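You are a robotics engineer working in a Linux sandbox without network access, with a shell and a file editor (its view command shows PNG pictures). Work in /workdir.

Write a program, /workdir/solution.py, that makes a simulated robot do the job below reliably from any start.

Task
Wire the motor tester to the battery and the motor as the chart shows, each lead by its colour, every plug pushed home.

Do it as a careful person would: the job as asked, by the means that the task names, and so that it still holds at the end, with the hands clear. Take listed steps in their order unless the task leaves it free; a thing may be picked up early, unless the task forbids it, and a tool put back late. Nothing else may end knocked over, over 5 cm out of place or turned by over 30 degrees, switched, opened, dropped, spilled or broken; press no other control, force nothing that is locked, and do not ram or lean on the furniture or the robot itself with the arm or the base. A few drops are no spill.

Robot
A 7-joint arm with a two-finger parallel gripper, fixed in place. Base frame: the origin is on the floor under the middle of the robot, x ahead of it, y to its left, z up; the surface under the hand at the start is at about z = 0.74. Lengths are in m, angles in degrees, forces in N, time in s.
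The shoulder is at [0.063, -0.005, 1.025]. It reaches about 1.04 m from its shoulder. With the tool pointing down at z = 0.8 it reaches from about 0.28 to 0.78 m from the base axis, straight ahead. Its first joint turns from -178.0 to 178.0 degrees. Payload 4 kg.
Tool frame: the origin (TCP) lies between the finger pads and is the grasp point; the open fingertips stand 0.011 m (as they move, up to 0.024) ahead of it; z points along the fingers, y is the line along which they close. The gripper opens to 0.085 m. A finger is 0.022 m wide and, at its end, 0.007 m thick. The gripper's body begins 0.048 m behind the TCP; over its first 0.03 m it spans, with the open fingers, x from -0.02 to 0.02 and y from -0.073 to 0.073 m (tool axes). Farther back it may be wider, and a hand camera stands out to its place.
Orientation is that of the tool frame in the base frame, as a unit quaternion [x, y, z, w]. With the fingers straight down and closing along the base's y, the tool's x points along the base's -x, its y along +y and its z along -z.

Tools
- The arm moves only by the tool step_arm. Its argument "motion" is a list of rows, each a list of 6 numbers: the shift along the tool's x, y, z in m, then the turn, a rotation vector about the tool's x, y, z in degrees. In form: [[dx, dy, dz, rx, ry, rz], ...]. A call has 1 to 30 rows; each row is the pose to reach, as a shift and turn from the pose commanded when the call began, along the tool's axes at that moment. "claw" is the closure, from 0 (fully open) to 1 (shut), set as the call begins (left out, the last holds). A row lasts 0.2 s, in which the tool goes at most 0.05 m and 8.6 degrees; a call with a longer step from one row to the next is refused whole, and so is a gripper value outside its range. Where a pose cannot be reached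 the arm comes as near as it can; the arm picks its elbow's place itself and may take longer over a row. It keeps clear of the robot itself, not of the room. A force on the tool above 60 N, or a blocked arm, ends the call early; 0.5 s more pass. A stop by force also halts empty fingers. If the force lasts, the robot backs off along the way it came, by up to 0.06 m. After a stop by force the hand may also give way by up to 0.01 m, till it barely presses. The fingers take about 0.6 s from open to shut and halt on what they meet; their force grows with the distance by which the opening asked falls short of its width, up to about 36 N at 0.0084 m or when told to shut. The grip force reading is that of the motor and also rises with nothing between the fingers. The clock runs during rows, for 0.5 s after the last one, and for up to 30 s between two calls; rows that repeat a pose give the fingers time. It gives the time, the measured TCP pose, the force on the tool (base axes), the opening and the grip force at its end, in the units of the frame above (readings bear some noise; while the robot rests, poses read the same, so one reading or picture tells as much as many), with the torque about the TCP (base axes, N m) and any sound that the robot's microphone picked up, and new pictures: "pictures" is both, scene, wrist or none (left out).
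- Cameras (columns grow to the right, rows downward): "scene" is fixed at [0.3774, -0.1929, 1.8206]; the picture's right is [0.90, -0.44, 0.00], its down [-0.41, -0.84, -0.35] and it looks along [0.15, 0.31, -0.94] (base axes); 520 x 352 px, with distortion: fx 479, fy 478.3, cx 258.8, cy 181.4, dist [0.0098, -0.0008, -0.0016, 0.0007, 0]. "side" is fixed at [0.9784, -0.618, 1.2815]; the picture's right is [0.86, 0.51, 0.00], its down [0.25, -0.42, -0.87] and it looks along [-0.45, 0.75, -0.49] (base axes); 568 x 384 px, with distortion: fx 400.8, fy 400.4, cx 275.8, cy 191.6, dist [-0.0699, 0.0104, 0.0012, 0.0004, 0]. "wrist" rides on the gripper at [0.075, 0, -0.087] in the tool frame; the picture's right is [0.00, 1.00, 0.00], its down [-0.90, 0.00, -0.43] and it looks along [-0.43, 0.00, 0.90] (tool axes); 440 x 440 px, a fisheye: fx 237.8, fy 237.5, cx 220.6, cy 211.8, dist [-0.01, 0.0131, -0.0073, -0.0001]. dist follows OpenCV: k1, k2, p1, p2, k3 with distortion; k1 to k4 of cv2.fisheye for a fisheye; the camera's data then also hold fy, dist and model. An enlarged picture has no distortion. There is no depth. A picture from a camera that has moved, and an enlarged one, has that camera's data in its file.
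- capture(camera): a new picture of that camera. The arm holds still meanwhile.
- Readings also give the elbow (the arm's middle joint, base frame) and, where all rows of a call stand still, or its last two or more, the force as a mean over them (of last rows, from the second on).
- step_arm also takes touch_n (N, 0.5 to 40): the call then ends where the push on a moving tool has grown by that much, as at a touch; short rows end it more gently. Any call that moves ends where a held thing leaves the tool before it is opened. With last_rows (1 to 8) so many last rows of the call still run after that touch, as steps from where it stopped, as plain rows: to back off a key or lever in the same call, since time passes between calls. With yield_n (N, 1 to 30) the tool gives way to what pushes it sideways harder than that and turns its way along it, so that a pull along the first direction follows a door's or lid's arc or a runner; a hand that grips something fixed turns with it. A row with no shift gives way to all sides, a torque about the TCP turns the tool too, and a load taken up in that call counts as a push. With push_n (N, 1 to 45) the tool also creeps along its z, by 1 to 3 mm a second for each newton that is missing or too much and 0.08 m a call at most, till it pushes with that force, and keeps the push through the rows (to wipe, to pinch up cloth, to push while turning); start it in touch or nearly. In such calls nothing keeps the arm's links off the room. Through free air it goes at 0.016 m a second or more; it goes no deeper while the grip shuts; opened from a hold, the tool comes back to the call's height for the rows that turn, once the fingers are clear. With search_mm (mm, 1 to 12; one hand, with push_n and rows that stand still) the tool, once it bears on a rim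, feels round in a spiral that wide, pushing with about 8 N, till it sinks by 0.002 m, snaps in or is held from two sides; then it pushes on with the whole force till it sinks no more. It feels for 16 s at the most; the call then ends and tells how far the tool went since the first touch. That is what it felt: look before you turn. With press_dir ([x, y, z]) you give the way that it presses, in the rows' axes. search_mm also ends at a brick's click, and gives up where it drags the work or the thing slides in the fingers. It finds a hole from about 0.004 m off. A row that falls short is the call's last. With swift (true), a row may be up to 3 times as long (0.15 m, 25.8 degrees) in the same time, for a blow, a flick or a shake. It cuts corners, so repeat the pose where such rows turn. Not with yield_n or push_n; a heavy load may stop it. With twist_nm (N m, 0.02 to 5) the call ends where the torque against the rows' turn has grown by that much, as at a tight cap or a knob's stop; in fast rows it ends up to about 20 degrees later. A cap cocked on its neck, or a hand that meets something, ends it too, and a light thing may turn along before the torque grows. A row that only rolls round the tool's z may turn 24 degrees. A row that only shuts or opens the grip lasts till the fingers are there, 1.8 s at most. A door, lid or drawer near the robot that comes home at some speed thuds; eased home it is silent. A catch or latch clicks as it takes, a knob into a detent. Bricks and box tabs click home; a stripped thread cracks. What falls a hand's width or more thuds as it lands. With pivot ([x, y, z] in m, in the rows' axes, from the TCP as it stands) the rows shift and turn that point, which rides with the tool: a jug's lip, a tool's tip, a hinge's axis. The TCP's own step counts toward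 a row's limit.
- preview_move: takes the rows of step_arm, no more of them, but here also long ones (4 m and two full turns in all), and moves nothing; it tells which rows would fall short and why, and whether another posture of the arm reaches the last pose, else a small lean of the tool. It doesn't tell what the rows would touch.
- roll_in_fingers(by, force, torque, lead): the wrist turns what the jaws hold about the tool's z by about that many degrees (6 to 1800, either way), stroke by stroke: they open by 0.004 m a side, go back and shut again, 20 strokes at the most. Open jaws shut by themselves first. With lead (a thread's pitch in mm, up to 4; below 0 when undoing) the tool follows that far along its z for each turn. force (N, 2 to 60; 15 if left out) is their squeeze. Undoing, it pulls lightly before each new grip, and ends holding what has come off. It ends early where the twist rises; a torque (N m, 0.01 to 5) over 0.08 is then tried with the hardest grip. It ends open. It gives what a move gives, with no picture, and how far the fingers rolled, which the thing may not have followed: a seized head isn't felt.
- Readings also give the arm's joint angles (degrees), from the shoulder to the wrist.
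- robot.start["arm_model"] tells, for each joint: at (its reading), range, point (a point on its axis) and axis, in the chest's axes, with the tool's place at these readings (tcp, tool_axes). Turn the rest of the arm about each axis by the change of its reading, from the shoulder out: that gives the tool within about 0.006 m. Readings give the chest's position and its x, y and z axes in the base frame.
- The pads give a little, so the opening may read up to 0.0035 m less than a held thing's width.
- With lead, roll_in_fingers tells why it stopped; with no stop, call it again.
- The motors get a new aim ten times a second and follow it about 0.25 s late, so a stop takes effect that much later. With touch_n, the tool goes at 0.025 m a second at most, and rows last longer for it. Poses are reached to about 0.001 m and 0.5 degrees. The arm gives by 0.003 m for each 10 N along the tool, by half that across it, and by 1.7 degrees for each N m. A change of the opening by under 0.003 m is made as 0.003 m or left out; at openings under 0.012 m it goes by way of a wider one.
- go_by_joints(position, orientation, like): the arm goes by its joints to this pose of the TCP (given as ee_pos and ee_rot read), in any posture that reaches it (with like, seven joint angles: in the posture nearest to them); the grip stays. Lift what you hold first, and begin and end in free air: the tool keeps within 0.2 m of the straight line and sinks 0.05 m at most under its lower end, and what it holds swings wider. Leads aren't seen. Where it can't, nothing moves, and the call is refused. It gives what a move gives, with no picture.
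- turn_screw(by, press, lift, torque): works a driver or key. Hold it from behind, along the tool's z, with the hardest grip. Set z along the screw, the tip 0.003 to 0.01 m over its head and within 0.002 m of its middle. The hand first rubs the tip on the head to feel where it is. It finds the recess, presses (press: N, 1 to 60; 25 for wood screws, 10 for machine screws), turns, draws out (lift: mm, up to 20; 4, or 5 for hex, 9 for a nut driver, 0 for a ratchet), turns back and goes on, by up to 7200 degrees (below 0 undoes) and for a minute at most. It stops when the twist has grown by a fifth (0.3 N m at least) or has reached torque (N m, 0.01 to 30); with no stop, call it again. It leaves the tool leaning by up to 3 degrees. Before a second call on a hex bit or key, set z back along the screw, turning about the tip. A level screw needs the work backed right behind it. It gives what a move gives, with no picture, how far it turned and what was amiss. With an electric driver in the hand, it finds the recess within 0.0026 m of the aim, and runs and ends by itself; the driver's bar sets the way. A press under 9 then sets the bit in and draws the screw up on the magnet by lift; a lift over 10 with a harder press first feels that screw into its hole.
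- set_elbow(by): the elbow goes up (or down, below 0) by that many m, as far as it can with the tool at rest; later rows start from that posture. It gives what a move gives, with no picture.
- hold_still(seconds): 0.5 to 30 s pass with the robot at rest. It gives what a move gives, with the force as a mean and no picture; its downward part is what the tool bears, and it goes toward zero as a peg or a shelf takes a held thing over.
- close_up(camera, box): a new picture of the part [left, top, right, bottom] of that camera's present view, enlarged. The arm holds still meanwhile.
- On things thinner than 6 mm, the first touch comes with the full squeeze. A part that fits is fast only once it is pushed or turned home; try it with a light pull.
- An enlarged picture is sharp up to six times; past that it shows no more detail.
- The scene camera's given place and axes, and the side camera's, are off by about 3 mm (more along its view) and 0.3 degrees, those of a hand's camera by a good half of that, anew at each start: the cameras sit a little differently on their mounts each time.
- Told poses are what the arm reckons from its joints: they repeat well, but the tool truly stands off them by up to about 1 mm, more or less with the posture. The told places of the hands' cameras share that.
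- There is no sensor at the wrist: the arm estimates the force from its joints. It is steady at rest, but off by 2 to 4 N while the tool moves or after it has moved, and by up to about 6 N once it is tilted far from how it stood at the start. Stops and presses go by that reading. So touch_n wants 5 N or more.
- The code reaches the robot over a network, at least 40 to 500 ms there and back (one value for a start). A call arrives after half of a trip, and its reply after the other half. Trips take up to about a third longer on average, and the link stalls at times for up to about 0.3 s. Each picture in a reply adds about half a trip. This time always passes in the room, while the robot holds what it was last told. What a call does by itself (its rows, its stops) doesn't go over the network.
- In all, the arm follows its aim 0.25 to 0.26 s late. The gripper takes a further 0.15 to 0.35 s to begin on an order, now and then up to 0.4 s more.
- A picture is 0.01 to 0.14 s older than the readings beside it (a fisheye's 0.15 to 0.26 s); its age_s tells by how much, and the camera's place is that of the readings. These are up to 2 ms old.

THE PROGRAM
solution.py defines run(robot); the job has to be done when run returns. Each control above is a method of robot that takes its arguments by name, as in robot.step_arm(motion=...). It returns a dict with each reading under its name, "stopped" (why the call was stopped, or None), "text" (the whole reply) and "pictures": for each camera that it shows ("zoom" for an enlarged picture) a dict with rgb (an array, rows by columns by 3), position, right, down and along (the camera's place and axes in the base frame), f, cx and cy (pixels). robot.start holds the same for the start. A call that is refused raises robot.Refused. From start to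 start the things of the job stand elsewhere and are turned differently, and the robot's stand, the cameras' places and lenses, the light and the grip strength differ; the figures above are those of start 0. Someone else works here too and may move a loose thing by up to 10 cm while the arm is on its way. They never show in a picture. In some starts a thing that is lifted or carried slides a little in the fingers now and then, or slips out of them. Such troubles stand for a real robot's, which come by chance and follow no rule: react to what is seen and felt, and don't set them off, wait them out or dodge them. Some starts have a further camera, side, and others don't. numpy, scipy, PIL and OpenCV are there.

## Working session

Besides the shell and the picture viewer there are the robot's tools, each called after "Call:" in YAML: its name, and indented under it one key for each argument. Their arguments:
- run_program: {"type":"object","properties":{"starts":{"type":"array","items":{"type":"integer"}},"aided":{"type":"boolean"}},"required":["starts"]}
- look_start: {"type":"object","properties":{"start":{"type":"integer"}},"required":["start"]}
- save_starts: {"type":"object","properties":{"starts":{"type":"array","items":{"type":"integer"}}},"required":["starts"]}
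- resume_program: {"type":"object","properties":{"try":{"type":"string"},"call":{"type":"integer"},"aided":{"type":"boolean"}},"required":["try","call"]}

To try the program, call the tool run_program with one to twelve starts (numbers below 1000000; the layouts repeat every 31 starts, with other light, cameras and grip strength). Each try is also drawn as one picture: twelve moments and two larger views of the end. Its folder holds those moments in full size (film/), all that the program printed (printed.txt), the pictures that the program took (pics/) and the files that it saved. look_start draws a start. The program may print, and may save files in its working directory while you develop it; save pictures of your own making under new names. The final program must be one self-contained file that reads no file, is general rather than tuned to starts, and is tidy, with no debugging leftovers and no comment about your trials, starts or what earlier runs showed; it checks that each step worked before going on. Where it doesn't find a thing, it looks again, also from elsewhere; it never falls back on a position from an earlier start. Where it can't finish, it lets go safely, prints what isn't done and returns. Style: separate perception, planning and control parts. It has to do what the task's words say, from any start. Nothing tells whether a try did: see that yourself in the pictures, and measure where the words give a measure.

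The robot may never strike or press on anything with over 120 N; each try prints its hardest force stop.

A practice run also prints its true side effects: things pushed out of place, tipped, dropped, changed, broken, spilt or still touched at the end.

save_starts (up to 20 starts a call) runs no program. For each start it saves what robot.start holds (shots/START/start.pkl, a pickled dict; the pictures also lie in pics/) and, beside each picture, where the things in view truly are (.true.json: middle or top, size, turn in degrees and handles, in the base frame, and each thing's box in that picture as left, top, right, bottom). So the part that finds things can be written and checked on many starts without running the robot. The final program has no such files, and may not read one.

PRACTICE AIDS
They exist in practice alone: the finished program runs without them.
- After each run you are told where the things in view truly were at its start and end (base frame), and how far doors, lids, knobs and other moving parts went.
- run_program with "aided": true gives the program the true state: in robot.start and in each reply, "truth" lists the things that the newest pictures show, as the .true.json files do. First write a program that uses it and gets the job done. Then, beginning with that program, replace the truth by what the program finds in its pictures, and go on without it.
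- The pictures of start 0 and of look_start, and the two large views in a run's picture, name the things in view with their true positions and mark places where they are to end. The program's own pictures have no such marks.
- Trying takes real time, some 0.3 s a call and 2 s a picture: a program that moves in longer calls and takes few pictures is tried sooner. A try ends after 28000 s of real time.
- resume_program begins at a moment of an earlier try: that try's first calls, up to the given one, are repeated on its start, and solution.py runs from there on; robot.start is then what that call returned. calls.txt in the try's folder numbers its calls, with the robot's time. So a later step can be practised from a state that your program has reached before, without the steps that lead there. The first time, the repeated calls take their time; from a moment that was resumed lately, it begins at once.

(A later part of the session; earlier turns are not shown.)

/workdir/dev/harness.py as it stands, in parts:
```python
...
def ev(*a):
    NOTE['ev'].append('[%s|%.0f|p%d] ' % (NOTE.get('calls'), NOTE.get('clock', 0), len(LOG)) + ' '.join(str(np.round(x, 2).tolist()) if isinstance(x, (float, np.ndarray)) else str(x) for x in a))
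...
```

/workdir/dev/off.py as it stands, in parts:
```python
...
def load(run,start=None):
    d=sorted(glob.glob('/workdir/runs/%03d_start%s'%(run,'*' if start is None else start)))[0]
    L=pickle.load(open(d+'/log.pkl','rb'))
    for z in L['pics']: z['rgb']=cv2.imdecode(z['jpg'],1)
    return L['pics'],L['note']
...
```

Call:
run_program:
  starts: [2016,2019,2021,2028,2032,2037,2038,2040,2042,2045,2015,2017]

```text
start 2016: the program ran to its end; ended at 1202 s after 556 calls; force stops 0; side effects: none; picture: runs/040_start2016/film.png
truly, at the start (base frame, m): black lead middle [0.262, 0.449, 0.743]; black plug middle [0.147, 0.568, 0.746], turned 71.0 degrees; black plug middle [0.376, 0.33, 0.746], turned 147.0 degrees; red lead middle [0.2, 0.314, 0.743]; red plug middle [0.079, 0.44, 0.746], turned -138.0 degrees; red plug middle [0.325, 0.191, 0.746], turned 49.0 degrees; blue lead middle [0.597, 0.13, 0.746]; blue plug middle [0.497, 0.245, 0.746], turned -133.0 degrees; blue plug middle [0.704, 0.022, 0.746], turned 48.0 degrees; yellow lead middle [0.547, 0.188, 0.744]; yellow plug middle [0.426, 0.281, 0.746], turned -112.0 degrees; yellow plug middle [0.669, 0.098, 0.746], turned 4.0 degrees; orange lead middle [0.416, 0.198, 0.743]; orange plug middle [0.276, 0.258, 0.746], turned 66.0 degrees; orange plug middle [0.555, 0.134, 0.746], turned -118.0 degrees
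truly, at the end (base frame, m): black lead middle [0.37, 0.407, 0.792]; black plug middle [0.386, 0.496, 0.78], turned -16.0 degrees; black plug middle [0.431, 0.375, 0.774], turned 90.0 degrees; red lead middle [0.322, 0.458, 0.802]; red plug middle [0.306, 0.577, 0.78], turned -16.0 degrees; red plug middle [0.406, 0.4, 0.774], turned 143.0 degrees; blue lead middle [0.481, 0.237, 0.774]; blue plug middle [0.464, 0.342, 0.774], turned 135.0 degrees; blue plug middle [0.594, 0.212, 0.774], turned 135.0 degrees; yellow lead middle [0.502, 0.205, 0.766]; yellow plug middle [0.489, 0.317, 0.774], turned -44.0 degrees; yellow plug middle [0.619, 0.187, 0.774], turned -73.0 degrees; orange lead middle [0.527, 0.178, 0.768]; orange plug middle [0.513, 0.293, 0.774], turned 153.0 degrees; orange plug middle [0.643, 0.163, 0.774], turned 109.0 degrees; wiring chart middle [0.664, 0.486, 0.873], turned -44.0 degrees
The red lead to the battery: the plug does not go in.
seated 10 cpu 48

start 2019: the program ran to its end; ended at 720 s after 419 calls; force stops 0; side effects: none; picture: runs/040_start2019/film.png
truly, at the start (base frame, m): black lead middle [0.431, 0.499, 0.743]; black plug middle [0.323, 0.624, 0.746], turned 68.0 degrees; black plug middle [0.538, 0.374, 0.746], turned 144.0 degrees; red lead middle [0.347, 0.369, 0.743]; red plug middle [0.23, 0.499, 0.746], turned -140.0 degrees; red plug middle [0.468, 0.242, 0.746], turned 48.0 degrees; blue lead middle [0.705, 0.133, 0.743]; blue plug middle [0.597, 0.241, 0.746], turned -136.0 degrees; blue plug middle [0.817, 0.029, 0.746], turned 47.0 degrees; yellow lead middle [0.695, 0.1, 0.743]; yellow plug middle [0.588, 0.209, 0.746], turned -136.0 degrees; yellow plug middle [0.803, -0.008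, 0.746], turned -135.0 degrees; orange lead middle [0.584, 0.089, 0.743]; orange plug middle [0.452, 0.167, 0.746], turned 59.0 degrees; orange plug middle [0.713, 0.007, 0.746], turned -125.0 degrees
truly, at the end (base frame, m): black lead middle [0.505, 0.401, 0.799]; black plug middle [0.528, 0.496, 0.78], turned 165.0 degrees; black plug middle [0.572, 0.375, 0.774], turned 146.0 degrees; red lead middle [0.465, 0.459, 0.802]; red plug middle [0.447, 0.577, 0.78], turned -15.0 degrees; red plug middle [0.547, 0.4, 0.774], turned -26.0 degrees; blue lead middle [0.621, 0.23, 0.764]; blue plug middle [0.605, 0.342, 0.774], turned -80.0 degrees; blue plug middle [0.735, 0.212, 0.774], turned -38.0 degrees; yellow lead middle [0.644, 0.205, 0.766]; yellow plug middle [0.63, 0.317, 0.774], turned 141.0 degrees; yellow plug middle [0.76, 0.187, 0.774], turned 13.0 degrees; orange lead middle [0.669, 0.178, 0.768]; orange plug middle [0.655, 0.293, 0.774], turned 159.0 degrees; orange plug middle [0.785, 0.163, 0.774], turned 100.0 degrees; wiring chart middle [0.804, 0.511, 0.873], turned -38.0 degrees
seated 10 cpu 31

start 2021: the program ran to its end; ended at 1039 s after 596 calls; force stops 0; side effects: none; picture: runs/040_start2021/film.png
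truly, at the start (base frame, m): black lead middle [0.465, 0.445, 0.743]; black plug middle [0.33, 0.539, 0.746], turned 110.0 degrees; black plug middle [0.6, 0.35, 0.746], turned -149.0 degrees; red lead middle [0.295, 0.419, 0.743]; red plug middle [0.148, 0.514, 0.746], turned -125.0 degrees; red plug middle [0.445, 0.329, 0.746], turned 63.0 degrees; blue lead middle [0.714, 0.159, 0.743]; blue plug middle [0.596, 0.256, 0.746], turned -128.0 degrees; blue plug middle [0.836, 0.067, 0.746], turned 53.0 degrees; yellow lead middle [0.608, 0.25, 0.75]; yellow plug middle [0.485, 0.341, 0.746], turned 48.0 degrees; yellow plug middle [0.73, 0.159, 0.746], turned -126.0 degrees; orange lead middle [0.573, 0.259, 0.743]; orange plug middle [0.513, 0.4, 0.746], turned 24.0 degrees; orange plug middle [0.626, 0.115, 0.746], turned -163.0 degrees
truly, at the end (base frame, m): black lead middle [0.47, 0.435, 0.806]; black plug middle [0.492, 0.532, 0.78], turned -151.0 degrees; black plug middle [0.537, 0.411, 0.774], turned 135.0 degrees; red lead middle [0.426, 0.495, 0.802]; red plug middle [0.412, 0.612, 0.78], turned -14.0 degrees; red plug middle [0.512, 0.436, 0.774], turned 165.0 degrees; blue lead middle [0.585, 0.265, 0.766]; blue plug middle [0.57, 0.377, 0.774], turned -165.0 degrees; blue plug middle [0.7, 0.247, 0.774], turned 57.0 degrees; yellow lead middle [0.611, 0.238, 0.767]; yellow plug middle [0.595, 0.353, 0.774], turned -45.0 degrees; yellow plug middle [0.725, 0.223, 0.774], turned -45.0 degrees; orange lead middle [0.634, 0.213, 0.771]; orange plug middle [0.619, 0.328, 0.774], turned 135.0 degrees; orange plug middle [0.749, 0.198, 0.774], turned 135.0 degrees; wiring chart middle [0.742, 0.579, 0.873], turned -42.0 degrees
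The yellow lead to the motor: something is in the fingers' way.
The yellow lead to the motor: something is in the fingers' way.
The red lead to the battery: the plug does not go in.
seated 10 cpu 60

start 2028: the program ran to its end; ended at 776 s after 463 calls; force stops 0; side effects: none; picture: runs/040_start2028/film.png
truly, at the start (base frame, m): black lead middle [0.386, 0.543, 0.743]; black plug middle [0.264, 0.654, 0.746], turned 75.0 degrees; black plug middle [0.508, 0.432, 0.746], turned 151.0 degrees; red lead middle [0.289, 0.546, 0.743]; red plug middle [0.202, 0.698, 0.746], turned -153.0 degrees; red plug middle [0.38, 0.397, 0.746], turned 36.0 degrees; blue lead middle [0.658, 0.223, 0.743]; blue plug middle [0.567, 0.346, 0.746], turned -144.0 degrees; blue plug middle [0.753, 0.103, 0.746], turned 38.0 degrees; yellow lead middle [0.557, 0.243, 0.743]; yellow plug middle [0.443, 0.345, 0.746], turned -133.0 degrees; yellow plug middle [0.672, 0.142, 0.746], turned -131.0 degrees; orange lead middle [0.538, 0.146, 0.743]; orange plug middle [0.426, 0.251, 0.746], turned 46.0 degrees; orange plug middle [0.646, 0.038, 0.746], turned -138.0 degrees
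truly, at the end (base frame, m): black lead middle [0.432, 0.47, 0.803]; black plug middle [0.457, 0.567, 0.78], turned 165.0 degrees; black plug middle [0.501, 0.446, 0.774], turned 107.0 degrees; red lead middle [0.398, 0.532, 0.799]; red plug middle [0.376, 0.648, 0.78], turned 13.0 degrees; red plug middle [0.477, 0.471, 0.774], turned -51.0 degrees; blue lead middle [0.55, 0.3, 0.766]; blue plug middle [0.535, 0.413, 0.774], turned -111.0 degrees; blue plug middle [0.665, 0.283, 0.774], turned -38.0 degrees; yellow lead middle [0.576, 0.271, 0.769]; yellow plug middle [0.559, 0.388, 0.774], turned -16.0 degrees; yellow plug middle [0.689, 0.258, 0.774], turned -89.0 degrees; orange lead middle [0.598, 0.249, 0.77]; orange plug middle [0.584, 0.363, 0.774], turned -77.0 degrees; orange plug middle [0.714, 0.233, 0.774], turned 42.0 degrees; wiring chart middle [0.709, 0.525, 0.873], turned -41.0 degrees
seated 10 cpu 39

start 2032: the program ran to its end; ended at 944 s after 559 calls; force stops 0; side effects: none; picture: runs/040_start2032/film.png
truly, at the start (base frame, m): black lead middle [0.448, 0.374, 0.745]; black plug middle [0.366, 0.515, 0.746], turned -60.0 degrees; black plug middle [0.552, 0.242, 0.746], turned -164.0 degrees; red lead middle [0.498, 0.282, 0.743]; red plug middle [0.381, 0.412, 0.746], turned -141.0 degrees; red plug middle [0.618, 0.155, 0.746], turned 48.0 degrees; blue lead middle [0.721, 0.052, 0.743]; blue plug middle [0.586, 0.126, 0.746], turned -123.0 degrees; blue plug middle [0.858, -0.016, 0.746], turned 63.0 degrees; yellow lead middle [0.61, 0.113, 0.744]; yellow plug middle [0.474, 0.18, 0.746], turned 90.0 degrees; yellow plug middle [0.75, 0.059, 0.746], turned -129.0 degrees; orange lead middle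 [0.629, -0.063, 0.743]; orange plug middle [0.501, 0.021, 0.746], turned 56.0 degrees; orange plug middle [0.754, -0.15, 0.746], turned -128.0 degrees; wiring chart middle [0.768, 0.371, 0.873], turned -44.0 degrees
truly, at the end (base frame, m): black lead middle [0.463, 0.291, 0.799]; black plug middle [0.492, 0.39, 0.78], turned -14.0 degrees; black plug middle [0.537, 0.269, 0.774], turned -53.0 degrees; red lead middle [0.424, 0.353, 0.81]; red plug middle [0.412, 0.471, 0.78], turned -151.0 degrees; red plug middle [0.512, 0.294, 0.774], turned 135.0 degrees; blue lead middle [0.586, 0.124, 0.763]; blue plug middle [0.57, 0.236, 0.774], turned -31.0 degrees; blue plug middle [0.7, 0.106, 0.774], turned -41.0 degrees; yellow lead middle [0.608, 0.099, 0.765]; yellow plug middle [0.595, 0.211, 0.774], turned -57.0 degrees; yellow plug middle [0.725, 0.081, 0.774], turned -45.0 degrees; orange lead middle [0.634, 0.073, 0.766]; orange plug middle [0.619, 0.187, 0.774], turned 158.0 degrees; orange plug middle [0.749, 0.057, 0.774], turned -40.0 degrees; wiring chart middle [0.768, 0.371, 0.873], turned -44.0 degrees
The blue lead to the tester: something is in the fingers' way.
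seated 10 cpu 52

start 2037: the program ran to its end; ended at 823 s after 449 calls; force stops 0; side effects: none; picture: runs/040_start2037/film.png
truly, at the start (base frame, m): black lead middle [0.449, 0.306, 0.743]; black plug middle [0.32, 0.409, 0.746], turned 90.0 degrees; black plug middle [0.577, 0.202, 0.746], turned -168.0 degrees; red lead middle [0.358, 0.34, 0.743]; red plug middle [0.225, 0.454, 0.746], turned -132.0 degrees; red plug middle [0.495, 0.231, 0.746], turned 56.0 degrees; blue lead middle [0.737, 0.033, 0.743]; blue plug middle [0.645, 0.156, 0.746], turned -147.0 degrees; blue plug middle [0.833, -0.086, 0.746], turned 38.0 degrees; yellow lead middle [0.628, 0.143, 0.748]; yellow plug middle [0.528, 0.259, 0.746], turned -125.0 degrees; yellow plug middle [0.731, 0.029, 0.746], turned -135.0 degrees; orange lead middle [0.507, -0.036, 0.743]; orange plug middle [0.395, 0.069, 0.746], turned 46.0 degrees; orange plug middle [0.615, -0.144, 0.746], turned -138.0 degrees
truly, at the end (base frame, m): black lead middle [0.476, 0.301, 0.809]; black plug middle [0.492, 0.39, 0.78], turned -16.0 degrees; black plug middle [0.537, 0.269, 0.774], turned -26.0 degrees; red lead middle [0.429, 0.353, 0.803]; red plug middle [0.412, 0.471, 0.78], turned -15.0 degrees; red plug middle [0.512, 0.294, 0.774], turned 23.0 degrees; blue lead middle [0.587, 0.123, 0.763]; blue plug middle [0.57, 0.236, 0.774], turned -45.0 degrees; blue plug middle [0.7, 0.106, 0.774], turned -45.0 degrees; yellow lead middle [0.612, 0.095, 0.766]; yellow plug middle [0.595, 0.211, 0.774], turned 131.0 degrees; yellow plug middle [0.725, 0.081, 0.774], turned -109.0 degrees; orange lead middle [0.633, 0.072, 0.768]; orange plug middle [0.619, 0.187, 0.774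], turned -167.0 degrees; orange plug middle [0.749, 0.057, 0.774], turned 159.0 degrees; wiring chart middle [0.679, 0.464, 0.873], turned -50.0 degrees
seated 10 cpu 40

start 2038: the program ran to its end; ended at 849 s after 467 calls; force stops 0; side effects: none; picture: runs/040_start2038/film.png
truly, at the start (base frame, m): black lead middle [0.456, 0.084, 0.743]; black plug middle [0.454, 0.25, 0.746], turned 28.0 degrees; black plug middle [0.458, -0.08, 0.746], turned 104.0 degrees; red lead middle [0.316, -0.003, 0.743]; red plug middle [0.321, 0.172, 0.746], turned 176.0 degrees; red plug middle [0.317, -0.178, 0.746], turned 5.0 degrees; blue lead middle [0.494, -0.245, 0.743]; blue plug middle [0.496, -0.092, 0.746], turned 178.0 degrees; blue plug middle [0.498, -0.398, 0.746], turned 4.0 degrees; yellow lead middle [0.495, -0.339, 0.745]; yellow plug middle [0.514, -0.186, 0.746], turned 163.0 degrees; yellow plug middle [0.485, -0.491, 0.746], turned 164.0 degrees; orange lead middle [0.3, -0.309, 0.743]; orange plug middle [0.286, -0.156, 0.746], turned 4.0 degrees; orange plug middle [0.308, -0.461, 0.746], turned -180.0 degrees
truly, at the end (base frame, m): black lead middle [0.493, -0.016, 0.8]; black plug middle [0.574, 0.028, 0.78], turned 75.0 degrees; black plug middle [0.52, -0.089, 0.774], turned -91.0 degrees; red lead middle [0.503, 0.047, 0.799]; red plug middle [0.574, 0.142, 0.78], turned -58.0 degrees; red plug middle [0.52, -0.054, 0.774], turned 102.0 degrees; blue lead middle [0.451, -0.226, 0.769]; blue plug middle [0.52, -0.136, 0.774], turned 90.0 degrees; blue plug middle [0.52, -0.32, 0.774], turned 89.0 degrees; yellow lead middle [0.45, -0.263, 0.769]; yellow plug middle [0.52, -0.171, 0.774], turned 90.0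 degrees; yellow plug middle [0.52, -0.355, 0.774], turned 90.0 degrees; orange lead middle [0.449, -0.296, 0.77]; orange plug middle [0.52, -0.206, 0.774], turned -86.0 degrees; orange plug middle [0.52, -0.39, 0.774], turned -10.0 degrees; wiring chart middle [0.788, -0.001, 0.873], turned -97.0 degrees
The black lead to the battery: the plug slipped out of the fingers.
seated 10 cpu 44

start 2040: the program ran to its end; ended at 849 s after 521 calls; force stops 0; side effects: none; picture: runs/040_start2040/film.png
truly, at the start (base frame, m): black lead middle [0.403, 0.351, 0.743]; black plug middle [0.264, 0.44, 0.746], turned 84.0 degrees; black plug middle [0.542, 0.262, 0.746], turned 160.0 degrees; red lead middle [0.34, 0.179, 0.743]; red plug middle [0.227, 0.313, 0.746], turned -142.0 degrees; red plug middle [0.456, 0.049, 0.746], turned 46.0 degrees; blue lead middle [0.706, 0.105, 0.743]; blue plug middle [0.598, 0.213, 0.746], turned 49.0 degrees; blue plug middle [0.817, -0.001, 0.746], turned 165.0 degrees; yellow lead middle [0.498, 0.002, 0.743]; yellow plug middle [0.421, 0.134, 0.746], turned -150.0 degrees; yellow plug middle [0.576, -0.13, 0.746], turned -147.0 degrees; orange lead middle [0.639, -0.019, 0.743]; orange plug middle [0.528, 0.087, 0.746], turned 46.0 degrees; orange plug middle [0.746, -0.127, 0.746], turned -138.0 degrees
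truly, at the end (base frame, m): black lead middle [0.476, 0.301, 0.807]; black plug middle [0.492, 0.39, 0.78], turned -14.0 degrees; black plug middle [0.537, 0.269, 0.774], turned -14.0 degrees; red lead middle [0.429, 0.353, 0.803]; red plug middle [0.412, 0.471, 0.78], turned -15.0 degrees; red plug middle [0.512, 0.294, 0.774], turned -18.0 degrees; blue lead middle [0.583, 0.125, 0.766]; blue plug middle [0.57, 0.236, 0.774], turned 139.0 degrees; blue plug middle [0.7, 0.106, 0.774], turned -45.0 degrees; yellow lead middle [0.608, 0.098, 0.769]; yellow plug middle [0.595, 0.211, 0.774], turned 153.0 degrees; yellow plug middle [0.725, 0.081, 0.774], turned 26.0 degrees; orange lead middle [0.633, 0.072, 0.767]; orange plug middle [0.619, 0.187, 0.774], turned 155.0 degrees; orange plug middle [0.749, 0.057, 0.774], turned -19.0 degrees; wiring chart middle [0.681, 0.498, 0.873], turned -50.0 degrees
seated 10 cpu 52

start 2042: the program ran to its end; ended at 866 s after 540 calls; force stops 0; side effects: none; picture: runs/040_start2042/film.png
truly, at the start (base frame, m): black lead middle [0.465, 0.475, 0.743]; black plug middle [0.383, 0.616, 0.746], turned 37.0 degrees; black plug middle [0.57, 0.344, 0.746], turned -163.0 degrees; red lead middle [0.378, 0.312, 0.743]; red plug middle [0.279, 0.456, 0.746], turned -148.0 degrees; red plug middle [0.481, 0.171, 0.746], turned 45.0 degrees; blue lead middle [0.744, 0.199, 0.743]; blue plug middle [0.638, 0.31, 0.746], turned -137.0 degrees; blue plug middle [0.853, 0.093, 0.746], turned 45.0 degrees; yellow lead middle [0.595, 0.163, 0.743]; yellow plug middle [0.469, 0.249, 0.746], turned -125.0 degrees; yellow plug middle [0.722, 0.077, 0.746], turned -124.0 degrees; orange lead middle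 [0.511, 0.151, 0.747]; orange plug middle [0.374, 0.221, 0.746], turned 67.0 degrees; orange plug middle [0.642, 0.072, 0.746], turned 109.0 degrees
truly, at the end (base frame, m): black lead middle [0.497, 0.399, 0.788]; black plug middle [0.528, 0.496, 0.78], turned -17.0 degrees; black plug middle [0.572, 0.375, 0.774], turned -26.0 degrees; red lead middle [0.465, 0.459, 0.801]; red plug middle [0.447, 0.577, 0.78], turned -15.0 degrees; red plug middle [0.547, 0.4, 0.774], turned -39.0 degrees; blue lead middle [0.625, 0.225, 0.767]; blue plug middle [0.605, 0.342, 0.774], turned -45.0 degrees; blue plug middle [0.735, 0.212, 0.774], turned -47.0 degrees; yellow lead middle [0.642, 0.209, 0.763]; yellow plug middle [0.63, 0.317, 0.774], turned -168.0 degrees; yellow plug middle [0.76, 0.187, 0.774], turned 17.0 degrees; orange lead middle [0.68, 0.18, 0.771]; orange plug middle [0.655, 0.293, 0.774], turned 150.0 degrees; orange plug middle [0.785, 0.163, 0.774], turned 135.0 degrees
seated 10 cpu 52

start 2045: the program ran to its end; ended at 634 s after 348 calls; force stops 0; side effects: none; picture: runs/040_start2045/film.png
truly, at the start (base frame, m): black lead middle [0.292, 0.365, 0.743]; black plug middle [0.216, 0.511, 0.746], turned 54.0 degrees; black plug middle [0.368, 0.218, 0.746], turned 131.0 degrees; red lead middle [0.38, 0.416, 0.743]; red plug middle [0.306, 0.573, 0.746], turned 52.0 degrees; red plug middle [0.466, 0.262, 0.746], turned 78.0 degrees; blue lead middle [0.667, 0.071, 0.743]; blue plug middle [0.556, 0.176, 0.746], turned -134.0 degrees; blue plug middle [0.782, -0.03, 0.746], turned 48.0 degrees; yellow lead middle [0.477, 0.073, 0.743]; yellow plug middle [0.34, 0.14, 0.746], turned -116.0 degrees; yellow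 plug middle [0.615, 0.006, 0.746], turned 178.0 degrees; orange lead middle [0.562, 0.058, 0.743]; orange plug middle [0.447, 0.158, 0.746], turned 48.0 degrees; orange plug middle [0.674, -0.047, 0.746], turned -180.0 degrees; wiring chart middle [0.636, 0.522, 0.873], turned -52.0 degrees
truly, at the end (base frame, m): black lead middle [0.44, 0.337, 0.807]; black plug middle [0.457, 0.426, 0.78], turned -16.0 degrees; black plug middle [0.501, 0.305, 0.774], turned -23.0 degrees; red lead middle [0.383, 0.386, 0.795]; red plug middle [0.376, 0.506, 0.78], turned -17.0 degrees; red plug middle [0.477, 0.329, 0.774], turned 115.0 degrees; blue lead middle [0.55, 0.159, 0.764]; blue plug middle [0.535, 0.271, 0.774], turned -177.0 degrees; blue plug middle [0.665, 0.141, 0.774], turned -32.0 degrees; yellow lead middle [0.573, 0.134, 0.769]; yellow plug middle [0.559, 0.247, 0.774], turned -102.0 degrees; yellow plug middle [0.689, 0.117, 0.774], turned 30.0 degrees; orange lead middle [0.598, 0.108, 0.767]; orange plug middle [0.584, 0.222, 0.774], turned 169.0 degrees; orange plug middle [0.714, 0.092, 0.774], turned 88.0 degrees; wiring chart middle [0.636, 0.522, 0.873], turned -52.0 degrees
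seated 10 cpu 23

start 2015: the program ran to its end; ended at 1023 s after 471 calls; force stops 0; side effects: none; picture: runs/040_start2015/film.png
truly, at the start (base frame, m): black lead middle [0.402, 0.378, 0.743]; black plug middle [0.297, 0.506, 0.746], turned 66.0 degrees; black plug middle [0.506, 0.25, 0.746], turned 142.0 degrees; red lead middle [0.311, 0.317, 0.743]; red plug middle [0.2, 0.451, 0.746], turned -143.0 degrees; red plug middle [0.426, 0.185, 0.746], turned 46.0 degrees; blue lead middle [0.682, 0.088, 0.743]; blue plug middle [0.55, 0.166, 0.746], turned -128.0 degrees; blue plug middle [0.812, 0.009, 0.746], turned 64.0 degrees; yellow lead middle [0.629, 0.018, 0.743]; yellow plug middle [0.515, 0.119, 0.746], turned -133.0 degrees; yellow plug middle [0.744, -0.084, 0.746], turned -131.0 degrees; orange lead middle [0.769, -0.009, 0.743]; orange plug middle [0.676, 0.113, 0.746], turned -109.0 degrees; orange plug middle [0.861, -0.131, 0.746], turned -148.0 degrees; wiring chart middle [0.734, 0.379, 0.873], turned -40.0 degrees
truly, at the end (base frame, m): black lead middle [0.476, 0.302, 0.808]; black plug middle [0.492, 0.39, 0.78], turned 31.0 degrees; black plug middle [0.537, 0.269, 0.774], turned -46.0 degrees; red lead middle [0.429, 0.353, 0.803]; red plug middle [0.411, 0.471, 0.78], turned -17.0 degrees; red plug middle [0.512, 0.294, 0.774], turned -37.0 degrees; blue lead middle [0.586, 0.124, 0.763]; blue plug middle [0.57, 0.236, 0.774], turned 143.0 degrees; blue plug middle [0.7, 0.106, 0.774], turned -44.0 degrees; yellow lead middle [0.608, 0.098, 0.769]; yellow plug middle [0.595, 0.211, 0.774], turned -61.0 degrees; yellow plug middle [0.725, 0.081, 0.774], turned 103.0 degrees; orange lead middle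 [0.634, 0.074, 0.767]; orange plug middle [0.619, 0.187, 0.774], turned 135.0 degrees; orange plug middle [0.749, 0.057, 0.774], turned 134.0 degrees; wiring chart middle [0.734, 0.379, 0.873], turned -40.0 degrees
seated 10 cpu 41

start 2017: the program ran to its end; ended at 747 s after 408 calls; force stops 0; side effects: none; picture: runs/040_start2017/film.png
truly, at the start (base frame, m): black lead middle [0.29, 0.532, 0.743]; black plug middle [0.204, 0.673, 0.746], turned 58.0 degrees; black plug middle [0.376, 0.392, 0.746], turned 135.0 degrees; red lead middle [0.258, 0.319, 0.743]; red plug middle [0.146, 0.453, 0.746], turned -142.0 degrees; red plug middle [0.374, 0.187, 0.746], turned 46.0 degrees; blue lead middle [0.654, 0.195, 0.743]; blue plug middle [0.53, 0.285, 0.746], turned -127.0 degrees; blue plug middle [0.781, 0.109, 0.746], turned 55.0 degrees; yellow lead middle [0.406, 0.186, 0.743]; yellow plug middle [0.307, 0.303, 0.746], turned -140.0 degrees; yellow plug middle [0.505, 0.07, 0.746], turned -138.0 degrees; orange lead middle [0.369, 0.137, 0.743]; orange plug middle [0.257, 0.241, 0.746], turned 46.0 degrees; orange plug middle [0.478, 0.029, 0.746], turned -138.0 degrees; wiring chart middle [0.572, 0.637, 0.873], turned -52.0 degrees
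truly, at the end (base frame, m): black lead middle [0.406, 0.443, 0.793]; black plug middle [0.421, 0.532, 0.78], turned 3.0 degrees; black plug middle [0.466, 0.411, 0.774], turned -65.0 degrees; red lead middle [0.359, 0.494, 0.803]; red plug middle [0.341, 0.612, 0.78], turned -15.0 degrees; red plug middle [0.441, 0.436, 0.774], turned -63.0 degrees; blue lead middle [0.515, 0.265, 0.764]; blue plug middle [0.499, 0.377, 0.774], turned -149.0 degrees; blue plug middle [0.629, 0.248, 0.774], turned -36.0 degrees; yellow lead middle [0.538, 0.24, 0.766]; yellow plug middle [0.524, 0.353, 0.774], turned -179.0 degrees; yellow plug middle [0.654, 0.223, 0.774], turned 97.0 degrees; orange lead middle [0.563, 0.213, 0.768]; orange plug middle [0.549, 0.328, 0.774], turned -67.0 degrees; orange plug middle [0.679, 0.198, 0.774], turned -17.0 degrees; wiring chart middle [0.572, 0.637, 0.873], turned -52.0 degrees
The black lead to the battery: the plug does not go in.
seated 10 cpu 30
```

```bash
cd /workdir; python -m dev.sum 40 '*' 14 | grep -v "] out " | cut -c1-260; cp -r src tmp/src_v4
```

```text
040_start2015 attempts 14 drags 4 none 1 snaps 10
040_start2016 attempts 18 drags 7 none 4 snaps 10
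    red 0 [510|1086|p161] push 4 tip [-0.01, 1.42, -9.21] ang 1.4  |  w 11.8 [89, 67, -2, 58, 47, 76, 53]
    red 0 [510|1086|p161] ODD put back 11.8
    red 0 [513|1103|p161] TROUBLE the plug does not go in
040_start2017 attempts 12 drags 1 none 0 snaps 10
    black 1 [337|603|p103] push 4 tip [-9.38, -3.59, 8.0] ang 0.8  | None w 11.5 [69, 60, -15, 75, 67, 67, 51]
    black 1 [337|603|p103] ODD put back 11.5
    black 1 [340|615|p103] TROUBLE the plug does not go in
040_start2019 attempts 12 drags 2 none 0 snaps 10
040_start2021 attempts 17 drags 4 none 2 snaps 10
    yellow 5 [249|402|p101] push 4 tip [-3.59, 0.73, 0.4] ang 1.9  |  w 11.5 [42, 52, 19, 74, -23, 49, 29]
    yellow 5 [250|405|p101] push 0 tip [2.55, 0.46, 3.76] ang 3.9 heard: snap | None w 11.5 [42, 55, 19, 69, -22, 54, 27]
    yellow 8 [269|434|p107] TROUBLE something is in the fingers' way
    yellow 8 [288|464|p113] TROUBLE something is in the fingers' way
    red 0 [550|937|p199] push 4 tip [-12.33, -5.77, 1.01] ang 0.7  | None w 11.5 [96, 59, 33, 83, 32, 25, 86]
    red 0 [550|937|p199] ODD put back 11.5
    red 0 [553|952|p199] TROUBLE the plug does not go in
040_start2028 attempts 13 drags 3 none 1 snaps 10
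    [53|77|p19] REFUSED go_by_joints it found no way there; nothing moved [46, 52, -47, 39, -145, -98, -149] [56, 45, -12, 42, 8, 93, -79]
040_start2032 attempts 16 drags 6 none 1 snaps 10
    blue 4 [113|188|p43] TROUBLE something is in the fingers' way
    black 3 [469|775|p173] push 4 tip [-4.53, -0.33, 0.11] ang 1.6  |  w 11.5 [10, 46, -29, 95, 30, 38, -7]
    black 3 [470|778|p173] push 0 tip [1.61, -0.4, 3.24] ang 4.0 heard: snap | None w 11.5 [11, 48, -29, 91, 29, 42, -6]
040_start2037 attempts 13 drags 3 none 1 snaps 10
    orange 9 [332|605|p117] push 4 tip [0.45, -0.37, 2.52] ang 4.5 heard: snap |  w 11.6 [-10, 68, -40, 49, 36, 69, 26]
040_start2038 attempts 15 drags 4 none 1 snaps 10
    black 1 [378|670|p119] STOP step_arm stopped in row 5: the held thing left the tool; the commanded pose is now the measured one [-1.1, 2.2, 1.9]
    black 1 [378|670|p119] ODD put back 0.0
    black 1 [378|670|p119] TROUBLE the plug slipped out of the fingers
    black 1 [403|722|p125] push 4 tip [3.41, -0.02, 0.53] ang 2.8 heard: snap |  w 11.5 [1, 66, -51, 103, 93, 92, 23]
040_start2040 attempts 13 drags 3 none 1 snaps 10
040_start2042 attempts 13 drags 3 none 1 snaps 10
    red 0 [522|834|p201] push 4 tip [3.58, 0.9, 0.59] ang 2.4 heard: snap |  w 11.6 [89, 71, 31, 56, 21, 59, 76]
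040_start2045 attempts 10 drags 0 none 0 snaps 10
```

```bash
cd /workdir && python - <<'EOF'
import pickle
for s,c0 in ((2016,510),(2017,337),(2021,550)):
    print('=====',s)
    for l in open(f'runs/040_start{s}/ev.txt'):
        c=l[1:].split('|')[0]
        if c.isdigit() and c0-22<=int(c)<=c0+32: print(l.strip()[:170])
    d=pickle.load(open(f'runs/040_start{s}/log.pkl','rb'))
    for c,n,k,t in d['note']['log']:
        if c0-4<=c<=c0+1: print(c,n,{a:b for a,b in k.items() if a not in('press_dir','pivot')},' | '.join(l for l in t.splitlines() if not l.startswith(('chest','elbow','joint','ee_rot')))[:600])
EOF
```

```text
===== 2016
[494|1024|p159] survey 1 red:[-323,-210]
[501|1042|p161] inspect plug ([-322, -210, 6] h-159 p0 m0.92) was [-323, -210, 6]
[505|1050|p161] down err [0.36, 0.31, -0.49]
[505|1050|p161] take tilt 45 open 20 sink 4.7 cost 6 turn 9 end 120 roll 0 w 11.8 to [-278, 44, 30] [22, 65, -48, 111, -2, 27, 106]
[510|1086|p161] push 4 tip [-0.01, 1.42, -9.21] ang 1.4  |  w 11.8 [89, 67, -2, 58, 47, 76, 53]
[510|1086|p161] ODD put back 11.8
[513|1103|p161] TROUBLE the plug does not go in
[515|1106|p161] == attempt red 0
[522|1117|p165] survey 1 red:[-322,-208]
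[529|1135|p167] inspect plug ([-321, -209, 6] h-153 p0 m0.92) was [-322, -208, 6]
[533|1144|p167] down err [0.11, 0.31, -0.58]
[533|1144|p167] take tilt 45 open 20 sink 4.7 cost 5 turn 3 end 120 roll 0 w 11.8 to [-278, 44, 30] [25, 65, -46, 107, -3, 33, 109]
[538|1165|p167] push 4 tip [0.12, -0.13, 0.56] ang 1.4 heard: snap |  w 11.8 [89, 66, 0, 60, 47, 74, 54]
506 step_arm {'motion': 20, 'touch_n': 12} clock: 1062.8 | ee_pos: [0.2769, 0.5738, 0.8553] | contact_force: [-1.0, -0.5, -1.3] | torque: [-0.06, -0.39, 0.1] | width: 0.0118 | grasp_force: 42.3
507 step_arm {'motion': 3, 'touch_n': 12} clock: 1065.4 | ee_pos: [0.2852, 0.5832, 0.8234] | contact_force: [-0.2, -0.3, 0.4] | torque: [-0.07, 0.03, 0.12] | width: 0.0118 | grasp_force: 42.1
508 step_arm {'motion': 3} clock: 1066.8 | ee_pos: [0.2861, 0.583, 0.8176] | contact_force: [-0.9, -1.4, -1.4] | torque: [0.01, -0.27, 0.18] | width: 0.0118 | grasp_force: 41.6
509 step_arm {'motion': 2} clock: 1068.1 | ee_pos: [0.286, 0.5831, 0.8178] | contact_force: [-1.1, -1.2, -1.1] | torque: [-0.01, -0.25, 0.17] | width: 0.0118 | grasp_force: 42.3
510 step_arm {'motion': 10, 'push_n': 24, 'search_mm': 4} clock: 1085.9 | ee_pos: [0.2765, 0.5866, 0.798] | contact_force: [-0.6, -0.8, 2.3] | mean force: [-0.13, -0.1, 7.28] | torque: [0.1, 0.0, 0.09] | width: 0.0118 | grasp_force: 41.8 | the tool went since the first touch: [-0.0097, 0.0039, -0.0158] | stopped in row 10: it sank and bears again, or is held from two sides; the commanded pose is now the measured one
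511 step_arm {'motion': 5} clock: 1087.7 | ee_pos: [0.2871, 0.5839, 0.8225] | contact_force: [-0.4, -0.4, -0.5] | torque: [-0.07, -0.07, -0.09] | width: 0.0118 | grasp_force: 41.9
===== 2017
[321|552|p101] survey 1 bla:[-291,-68]
[328|565|p103] inspect plug ([-290, -68, 6] h160 p0 m0.81) was [-291, -68, 6]
[332|572|p103] down err [0.54, 0.64, -0.37]
[332|572|p103] take tilt 45 open 20 sink 4.7 cost 2 turn 50 end 120 roll 0 w 11.5 to [-164, 44, 30] [18, 67, -50, 106, 18, 5, 60]
[337|603|p103] push 4 tip [-9.38, -3.59, 8.0] ang 0.8  | None w 11.5 [69, 60, -15, 75, 67, 67, 51]
[337|603|p103] ODD put back 11.5
[340|615|p103] TROUBLE the plug does not go in
[342|619|p103] == attempt black 1
[349|626|p107] survey 1 bla:[-289,-69]
[356|640|p109] inspect plug ([-288, -69, 6] h-176 p0 m0.81) was [-289, -69, 6]
[360|647|p109] down err [-0.01, -0.38, 0.26]
[360|647|p109] take tilt 45 open 20 sink 4.7 cost 4 turn 26 end 120 roll 0 w 12.5 to [-164, 44, 30] [35, 60, -19, 88, -43, 45, 127]
[365|664|p109] push 4 tip [0.33, 0.69, 1.57] ang 1.0 heard: snap |  w 12.5 [92, 65, 30, 70, 24, 54, 72]
[367|666|p109] == attempt red 0
333 step_arm {'motion': 20, 'touch_n': 12} clock: 580.6 | ee_pos: [0.3853, 0.5376, 0.8571] | contact_force: [-1.6, -1.5, -0.8] | torque: [0.25, -0.39, 0.01] | width: 0.0115 | grasp_force: 41.8
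334 step_arm {'motion': 5, 'touch_n': 12} clock: 583.1 | ee_pos: [0.4017, 0.5355, 0.8223] | contact_force: [-2.3, 0.8, -0.5] | torque: [0.11, -0.48, -0.05] | width: 0.0115 | grasp_force: 41.6
335 step_arm {'motion': 3} clock: 584.2 | ee_pos: [0.4016, 0.5355, 0.8174] | contact_force: [-3.3, 2.4, -1.6] | torque: [-0.15, -0.53, -0.33] | width: 0.0115 | grasp_force: 42.0
336 step_arm {'motion': 2} clock: 585.2 | ee_pos: [0.4023, 0.5365, 0.8164] | contact_force: [-3.7, 1.5, -2.7] | torque: [-0.18, -0.82, 0.01] | width: 0.0115 | grasp_force: 41.8
337 step_arm {'motion': 10, 'push_n': 24, 'search_mm': 4} clock: 602.6 | ee_pos: [0.4084, 0.529, 0.8071] | contact_force: [-1.2, 3.7, 6.7] | mean force: [-2.21, -0.36, 6.27] | torque: [0.05, -0.66, -0.14] | width: 0.0115 | grasp_force: 41.6 | the tool went since the first touch: [0.0058, -0.0078, -0.0061]
338 step_arm {'motion': 4} clock: 604.1 | ee_pos: [0.4, 0.5341, 0.8158] | contact_force: [-1.2, -0.6, -2.4] | torque: [0.14, -0.6, -0.11] | width: 0.0115 | grasp_force: 42.1
===== 2021
[534|882|p197] survey 1 red:[-337,-197]
[541|897|p199] inspect plug ([-337, -197, 6] h-164 p0 m0.91) was [-337, -197, 6]
[545|903|p199] down err [-0.07, 0.52, -0.01]
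[545|903|p199] take tilt 45 open 20 sink 4.7 cost 4 turn 44 end 150 roll 0 w 11.5 to [-278, 44, 30] [37, 58, -17, 94, -40, 49, 136]
[550|937|p199] push 4 tip [-12.33, -5.77, 1.01] ang 0.7  | None w 11.5 [96, 59, 33, 83, 32, 25, 86]
[550|937|p199] ODD put back 11.5
[553|952|p199] TROUBLE the plug does not go in
[555|956|p199] == attempt red 0
[562|966|p203] survey 1 red:[-337,-197]
[569|981|p205] inspect plug ([-337, -197, 6] h-140 p0 m0.90) was [-337, -197, 6]
[573|988|p205] down err [0.01, -0.2, -0.29]
[573|988|p205] take tilt 45 open 20 sink 4.7 cost 2 turn -10 end 120 roll 0 w 11.5 to [-278, 44, 30] [31, 72, -44, 72, 3, 67, 116]
[578|1008|p205] push 4 tip [0.53, -0.28, 1.4] ang 1.1 heard: snap |  w 11.5 [80, 73, -1, 43, 49, 76, 67]
546 step_arm {'motion': 20, 'touch_n': 12} clock: 914.6 | ee_pos: [0.3726, 0.5953, 0.8565] | contact_force: [-1.5, -1.3, 0.5] | torque: [0.05, 0.03, 0.07] | width: 0.0115 | grasp_force: 28.9
547 step_arm {'motion': 4, 'touch_n': 12} clock: 917.4 | ee_pos: [0.3921, 0.6081, 0.8236] | contact_force: [-1.8, -1.3, 0.4] | torque: [0.1, 0.11, 0.2] | width: 0.0115 | grasp_force: 28.5
548 step_arm {'motion': 3} clock: 918.6 | ee_pos: [0.392, 0.6075, 0.8174] | contact_force: [0.3, -0.7, 2.0] | torque: [0.0, 0.56, 0.17] | width: 0.0115 | grasp_force: 29.3
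549 step_arm {'motion': 2} clock: 919.6 | ee_pos: [0.3927, 0.6071, 0.8169] | contact_force: [-0.2, -1.6, 0.1] | torque: [0.16, 0.32, 0.18] | width: 0.0115 | grasp_force: 28.7
550 step_arm {'motion': 10, 'push_n': 24, 'search_mm': 4} clock: 936.8 | ee_pos: [0.3941, 0.6023, 0.8103] | contact_force: [5.5, 0.0, 8.5] | mean force: [0.29, -0.95, 7.54] | torque: [-0.07, 0.17, -0.17] | width: 0.0115 | grasp_force: 29.5 | the tool went since the first touch: [0.0011, -0.0053, -0.0054]
551 step_arm {'motion': 3} clock: 938.1 | ee_pos: [0.3875, 0.608, 0.817] | contact_force: [-0.4, -2.0, -0.8] | torque: [0.29, 0.03, 0.1] | width: 0.0115 | grasp_force: 28.4
```

```bash
cd /workdir && cat src/*.py > tmp/all.py && python - <<'EOF'
import ast,re,collections
src=open('tmp/all.py').read()
t=ast.parse(src)
for i,l in enumerate(src.splitlines(),1):
    if len(l)>120: print(i,len(l),l)
names=collections.Counter(re.findall(r'[A-Za-z_][A-Za-z_0-9]*',src))
for n in ast.walk(t):
    if isinstance(n,(ast.FunctionDef,ast.ClassDef)) and names[n.name]<2: print('unused',n.name)
    if isinstance(n,ast.Name) and isinstance(n.ctx,ast.Store) and names[n.id]<2: print('unused var',n.id)
    if isinstance(n,ast.alias) and names[(n.asname or n.name).split('.')[0]]<2: print('unused import',n.name)
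    if isinstance(n,ast.FunctionDef):
        used={x.id for x in ast.walk(n) if isinstance(x,ast.Name) and isinstance(x.ctx,ast.Load)}
        for a in n.args.args:
            if a.arg not in used and a.arg!='self': print('unused arg',n.name,a.arg)
        for x in ast.walk(n):
            if isinstance(x,ast.Name) and isinstance(x.ctx,ast.Store) and x.id not in used and x.id!='_': print('unused local',n.name,x.id)
EOF
python -m pyflakes tmp/all.py 2>&1 | head
```

```text
492 121     view = View(dict(rgb=np.ones((height, width, 3), np.float32), position=eye, right=frame.R[:, 0], down=-frame.R[:, 1],
852 123         self.chart = self.frame.then(Pose(np.array([0, 0.09, 0]), Rotation.from_euler("x", -36, degrees=True).as_matrix()))
961 121         return straight(start, above) + straight(above, grasp) + [self.tool(state) for state in (*self.carry, self.goal)]
964 122         return [self.tool(state) for state in (*self.carry[::-1], placed(self.lying, self.lying, self.lying[2] + 3 * MM))]
987 123     sides = grid(np.arange(-11, 12, 2), (-1, 1), (max(5, piece.radius / MM + 2), *(half + np.array([0, 2.5, 5, 7.5, 11]))))
1007 121             room = hand_clearance([grasp.shifted(height * UP) for height in (0, 0.02, 0.045, HOVER)], opening, obstacles)
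1077 121     for transfer in plan_plugging(bench, colour, socket, far_end, Piece(place, unit((place - far_end) * [1, 1, 0])), []):
1181 123     return sorted((transfer for transfer in transfers if transfer.is_clear(obstacles)), key=lambda transfer: transfer.cost)
1635 126                 print(f"Not done: the {self.bench.wiring[index]} lead is not home in the {self.bench.sockets[index].device}.")
python3.13: No module named pyflakes
```

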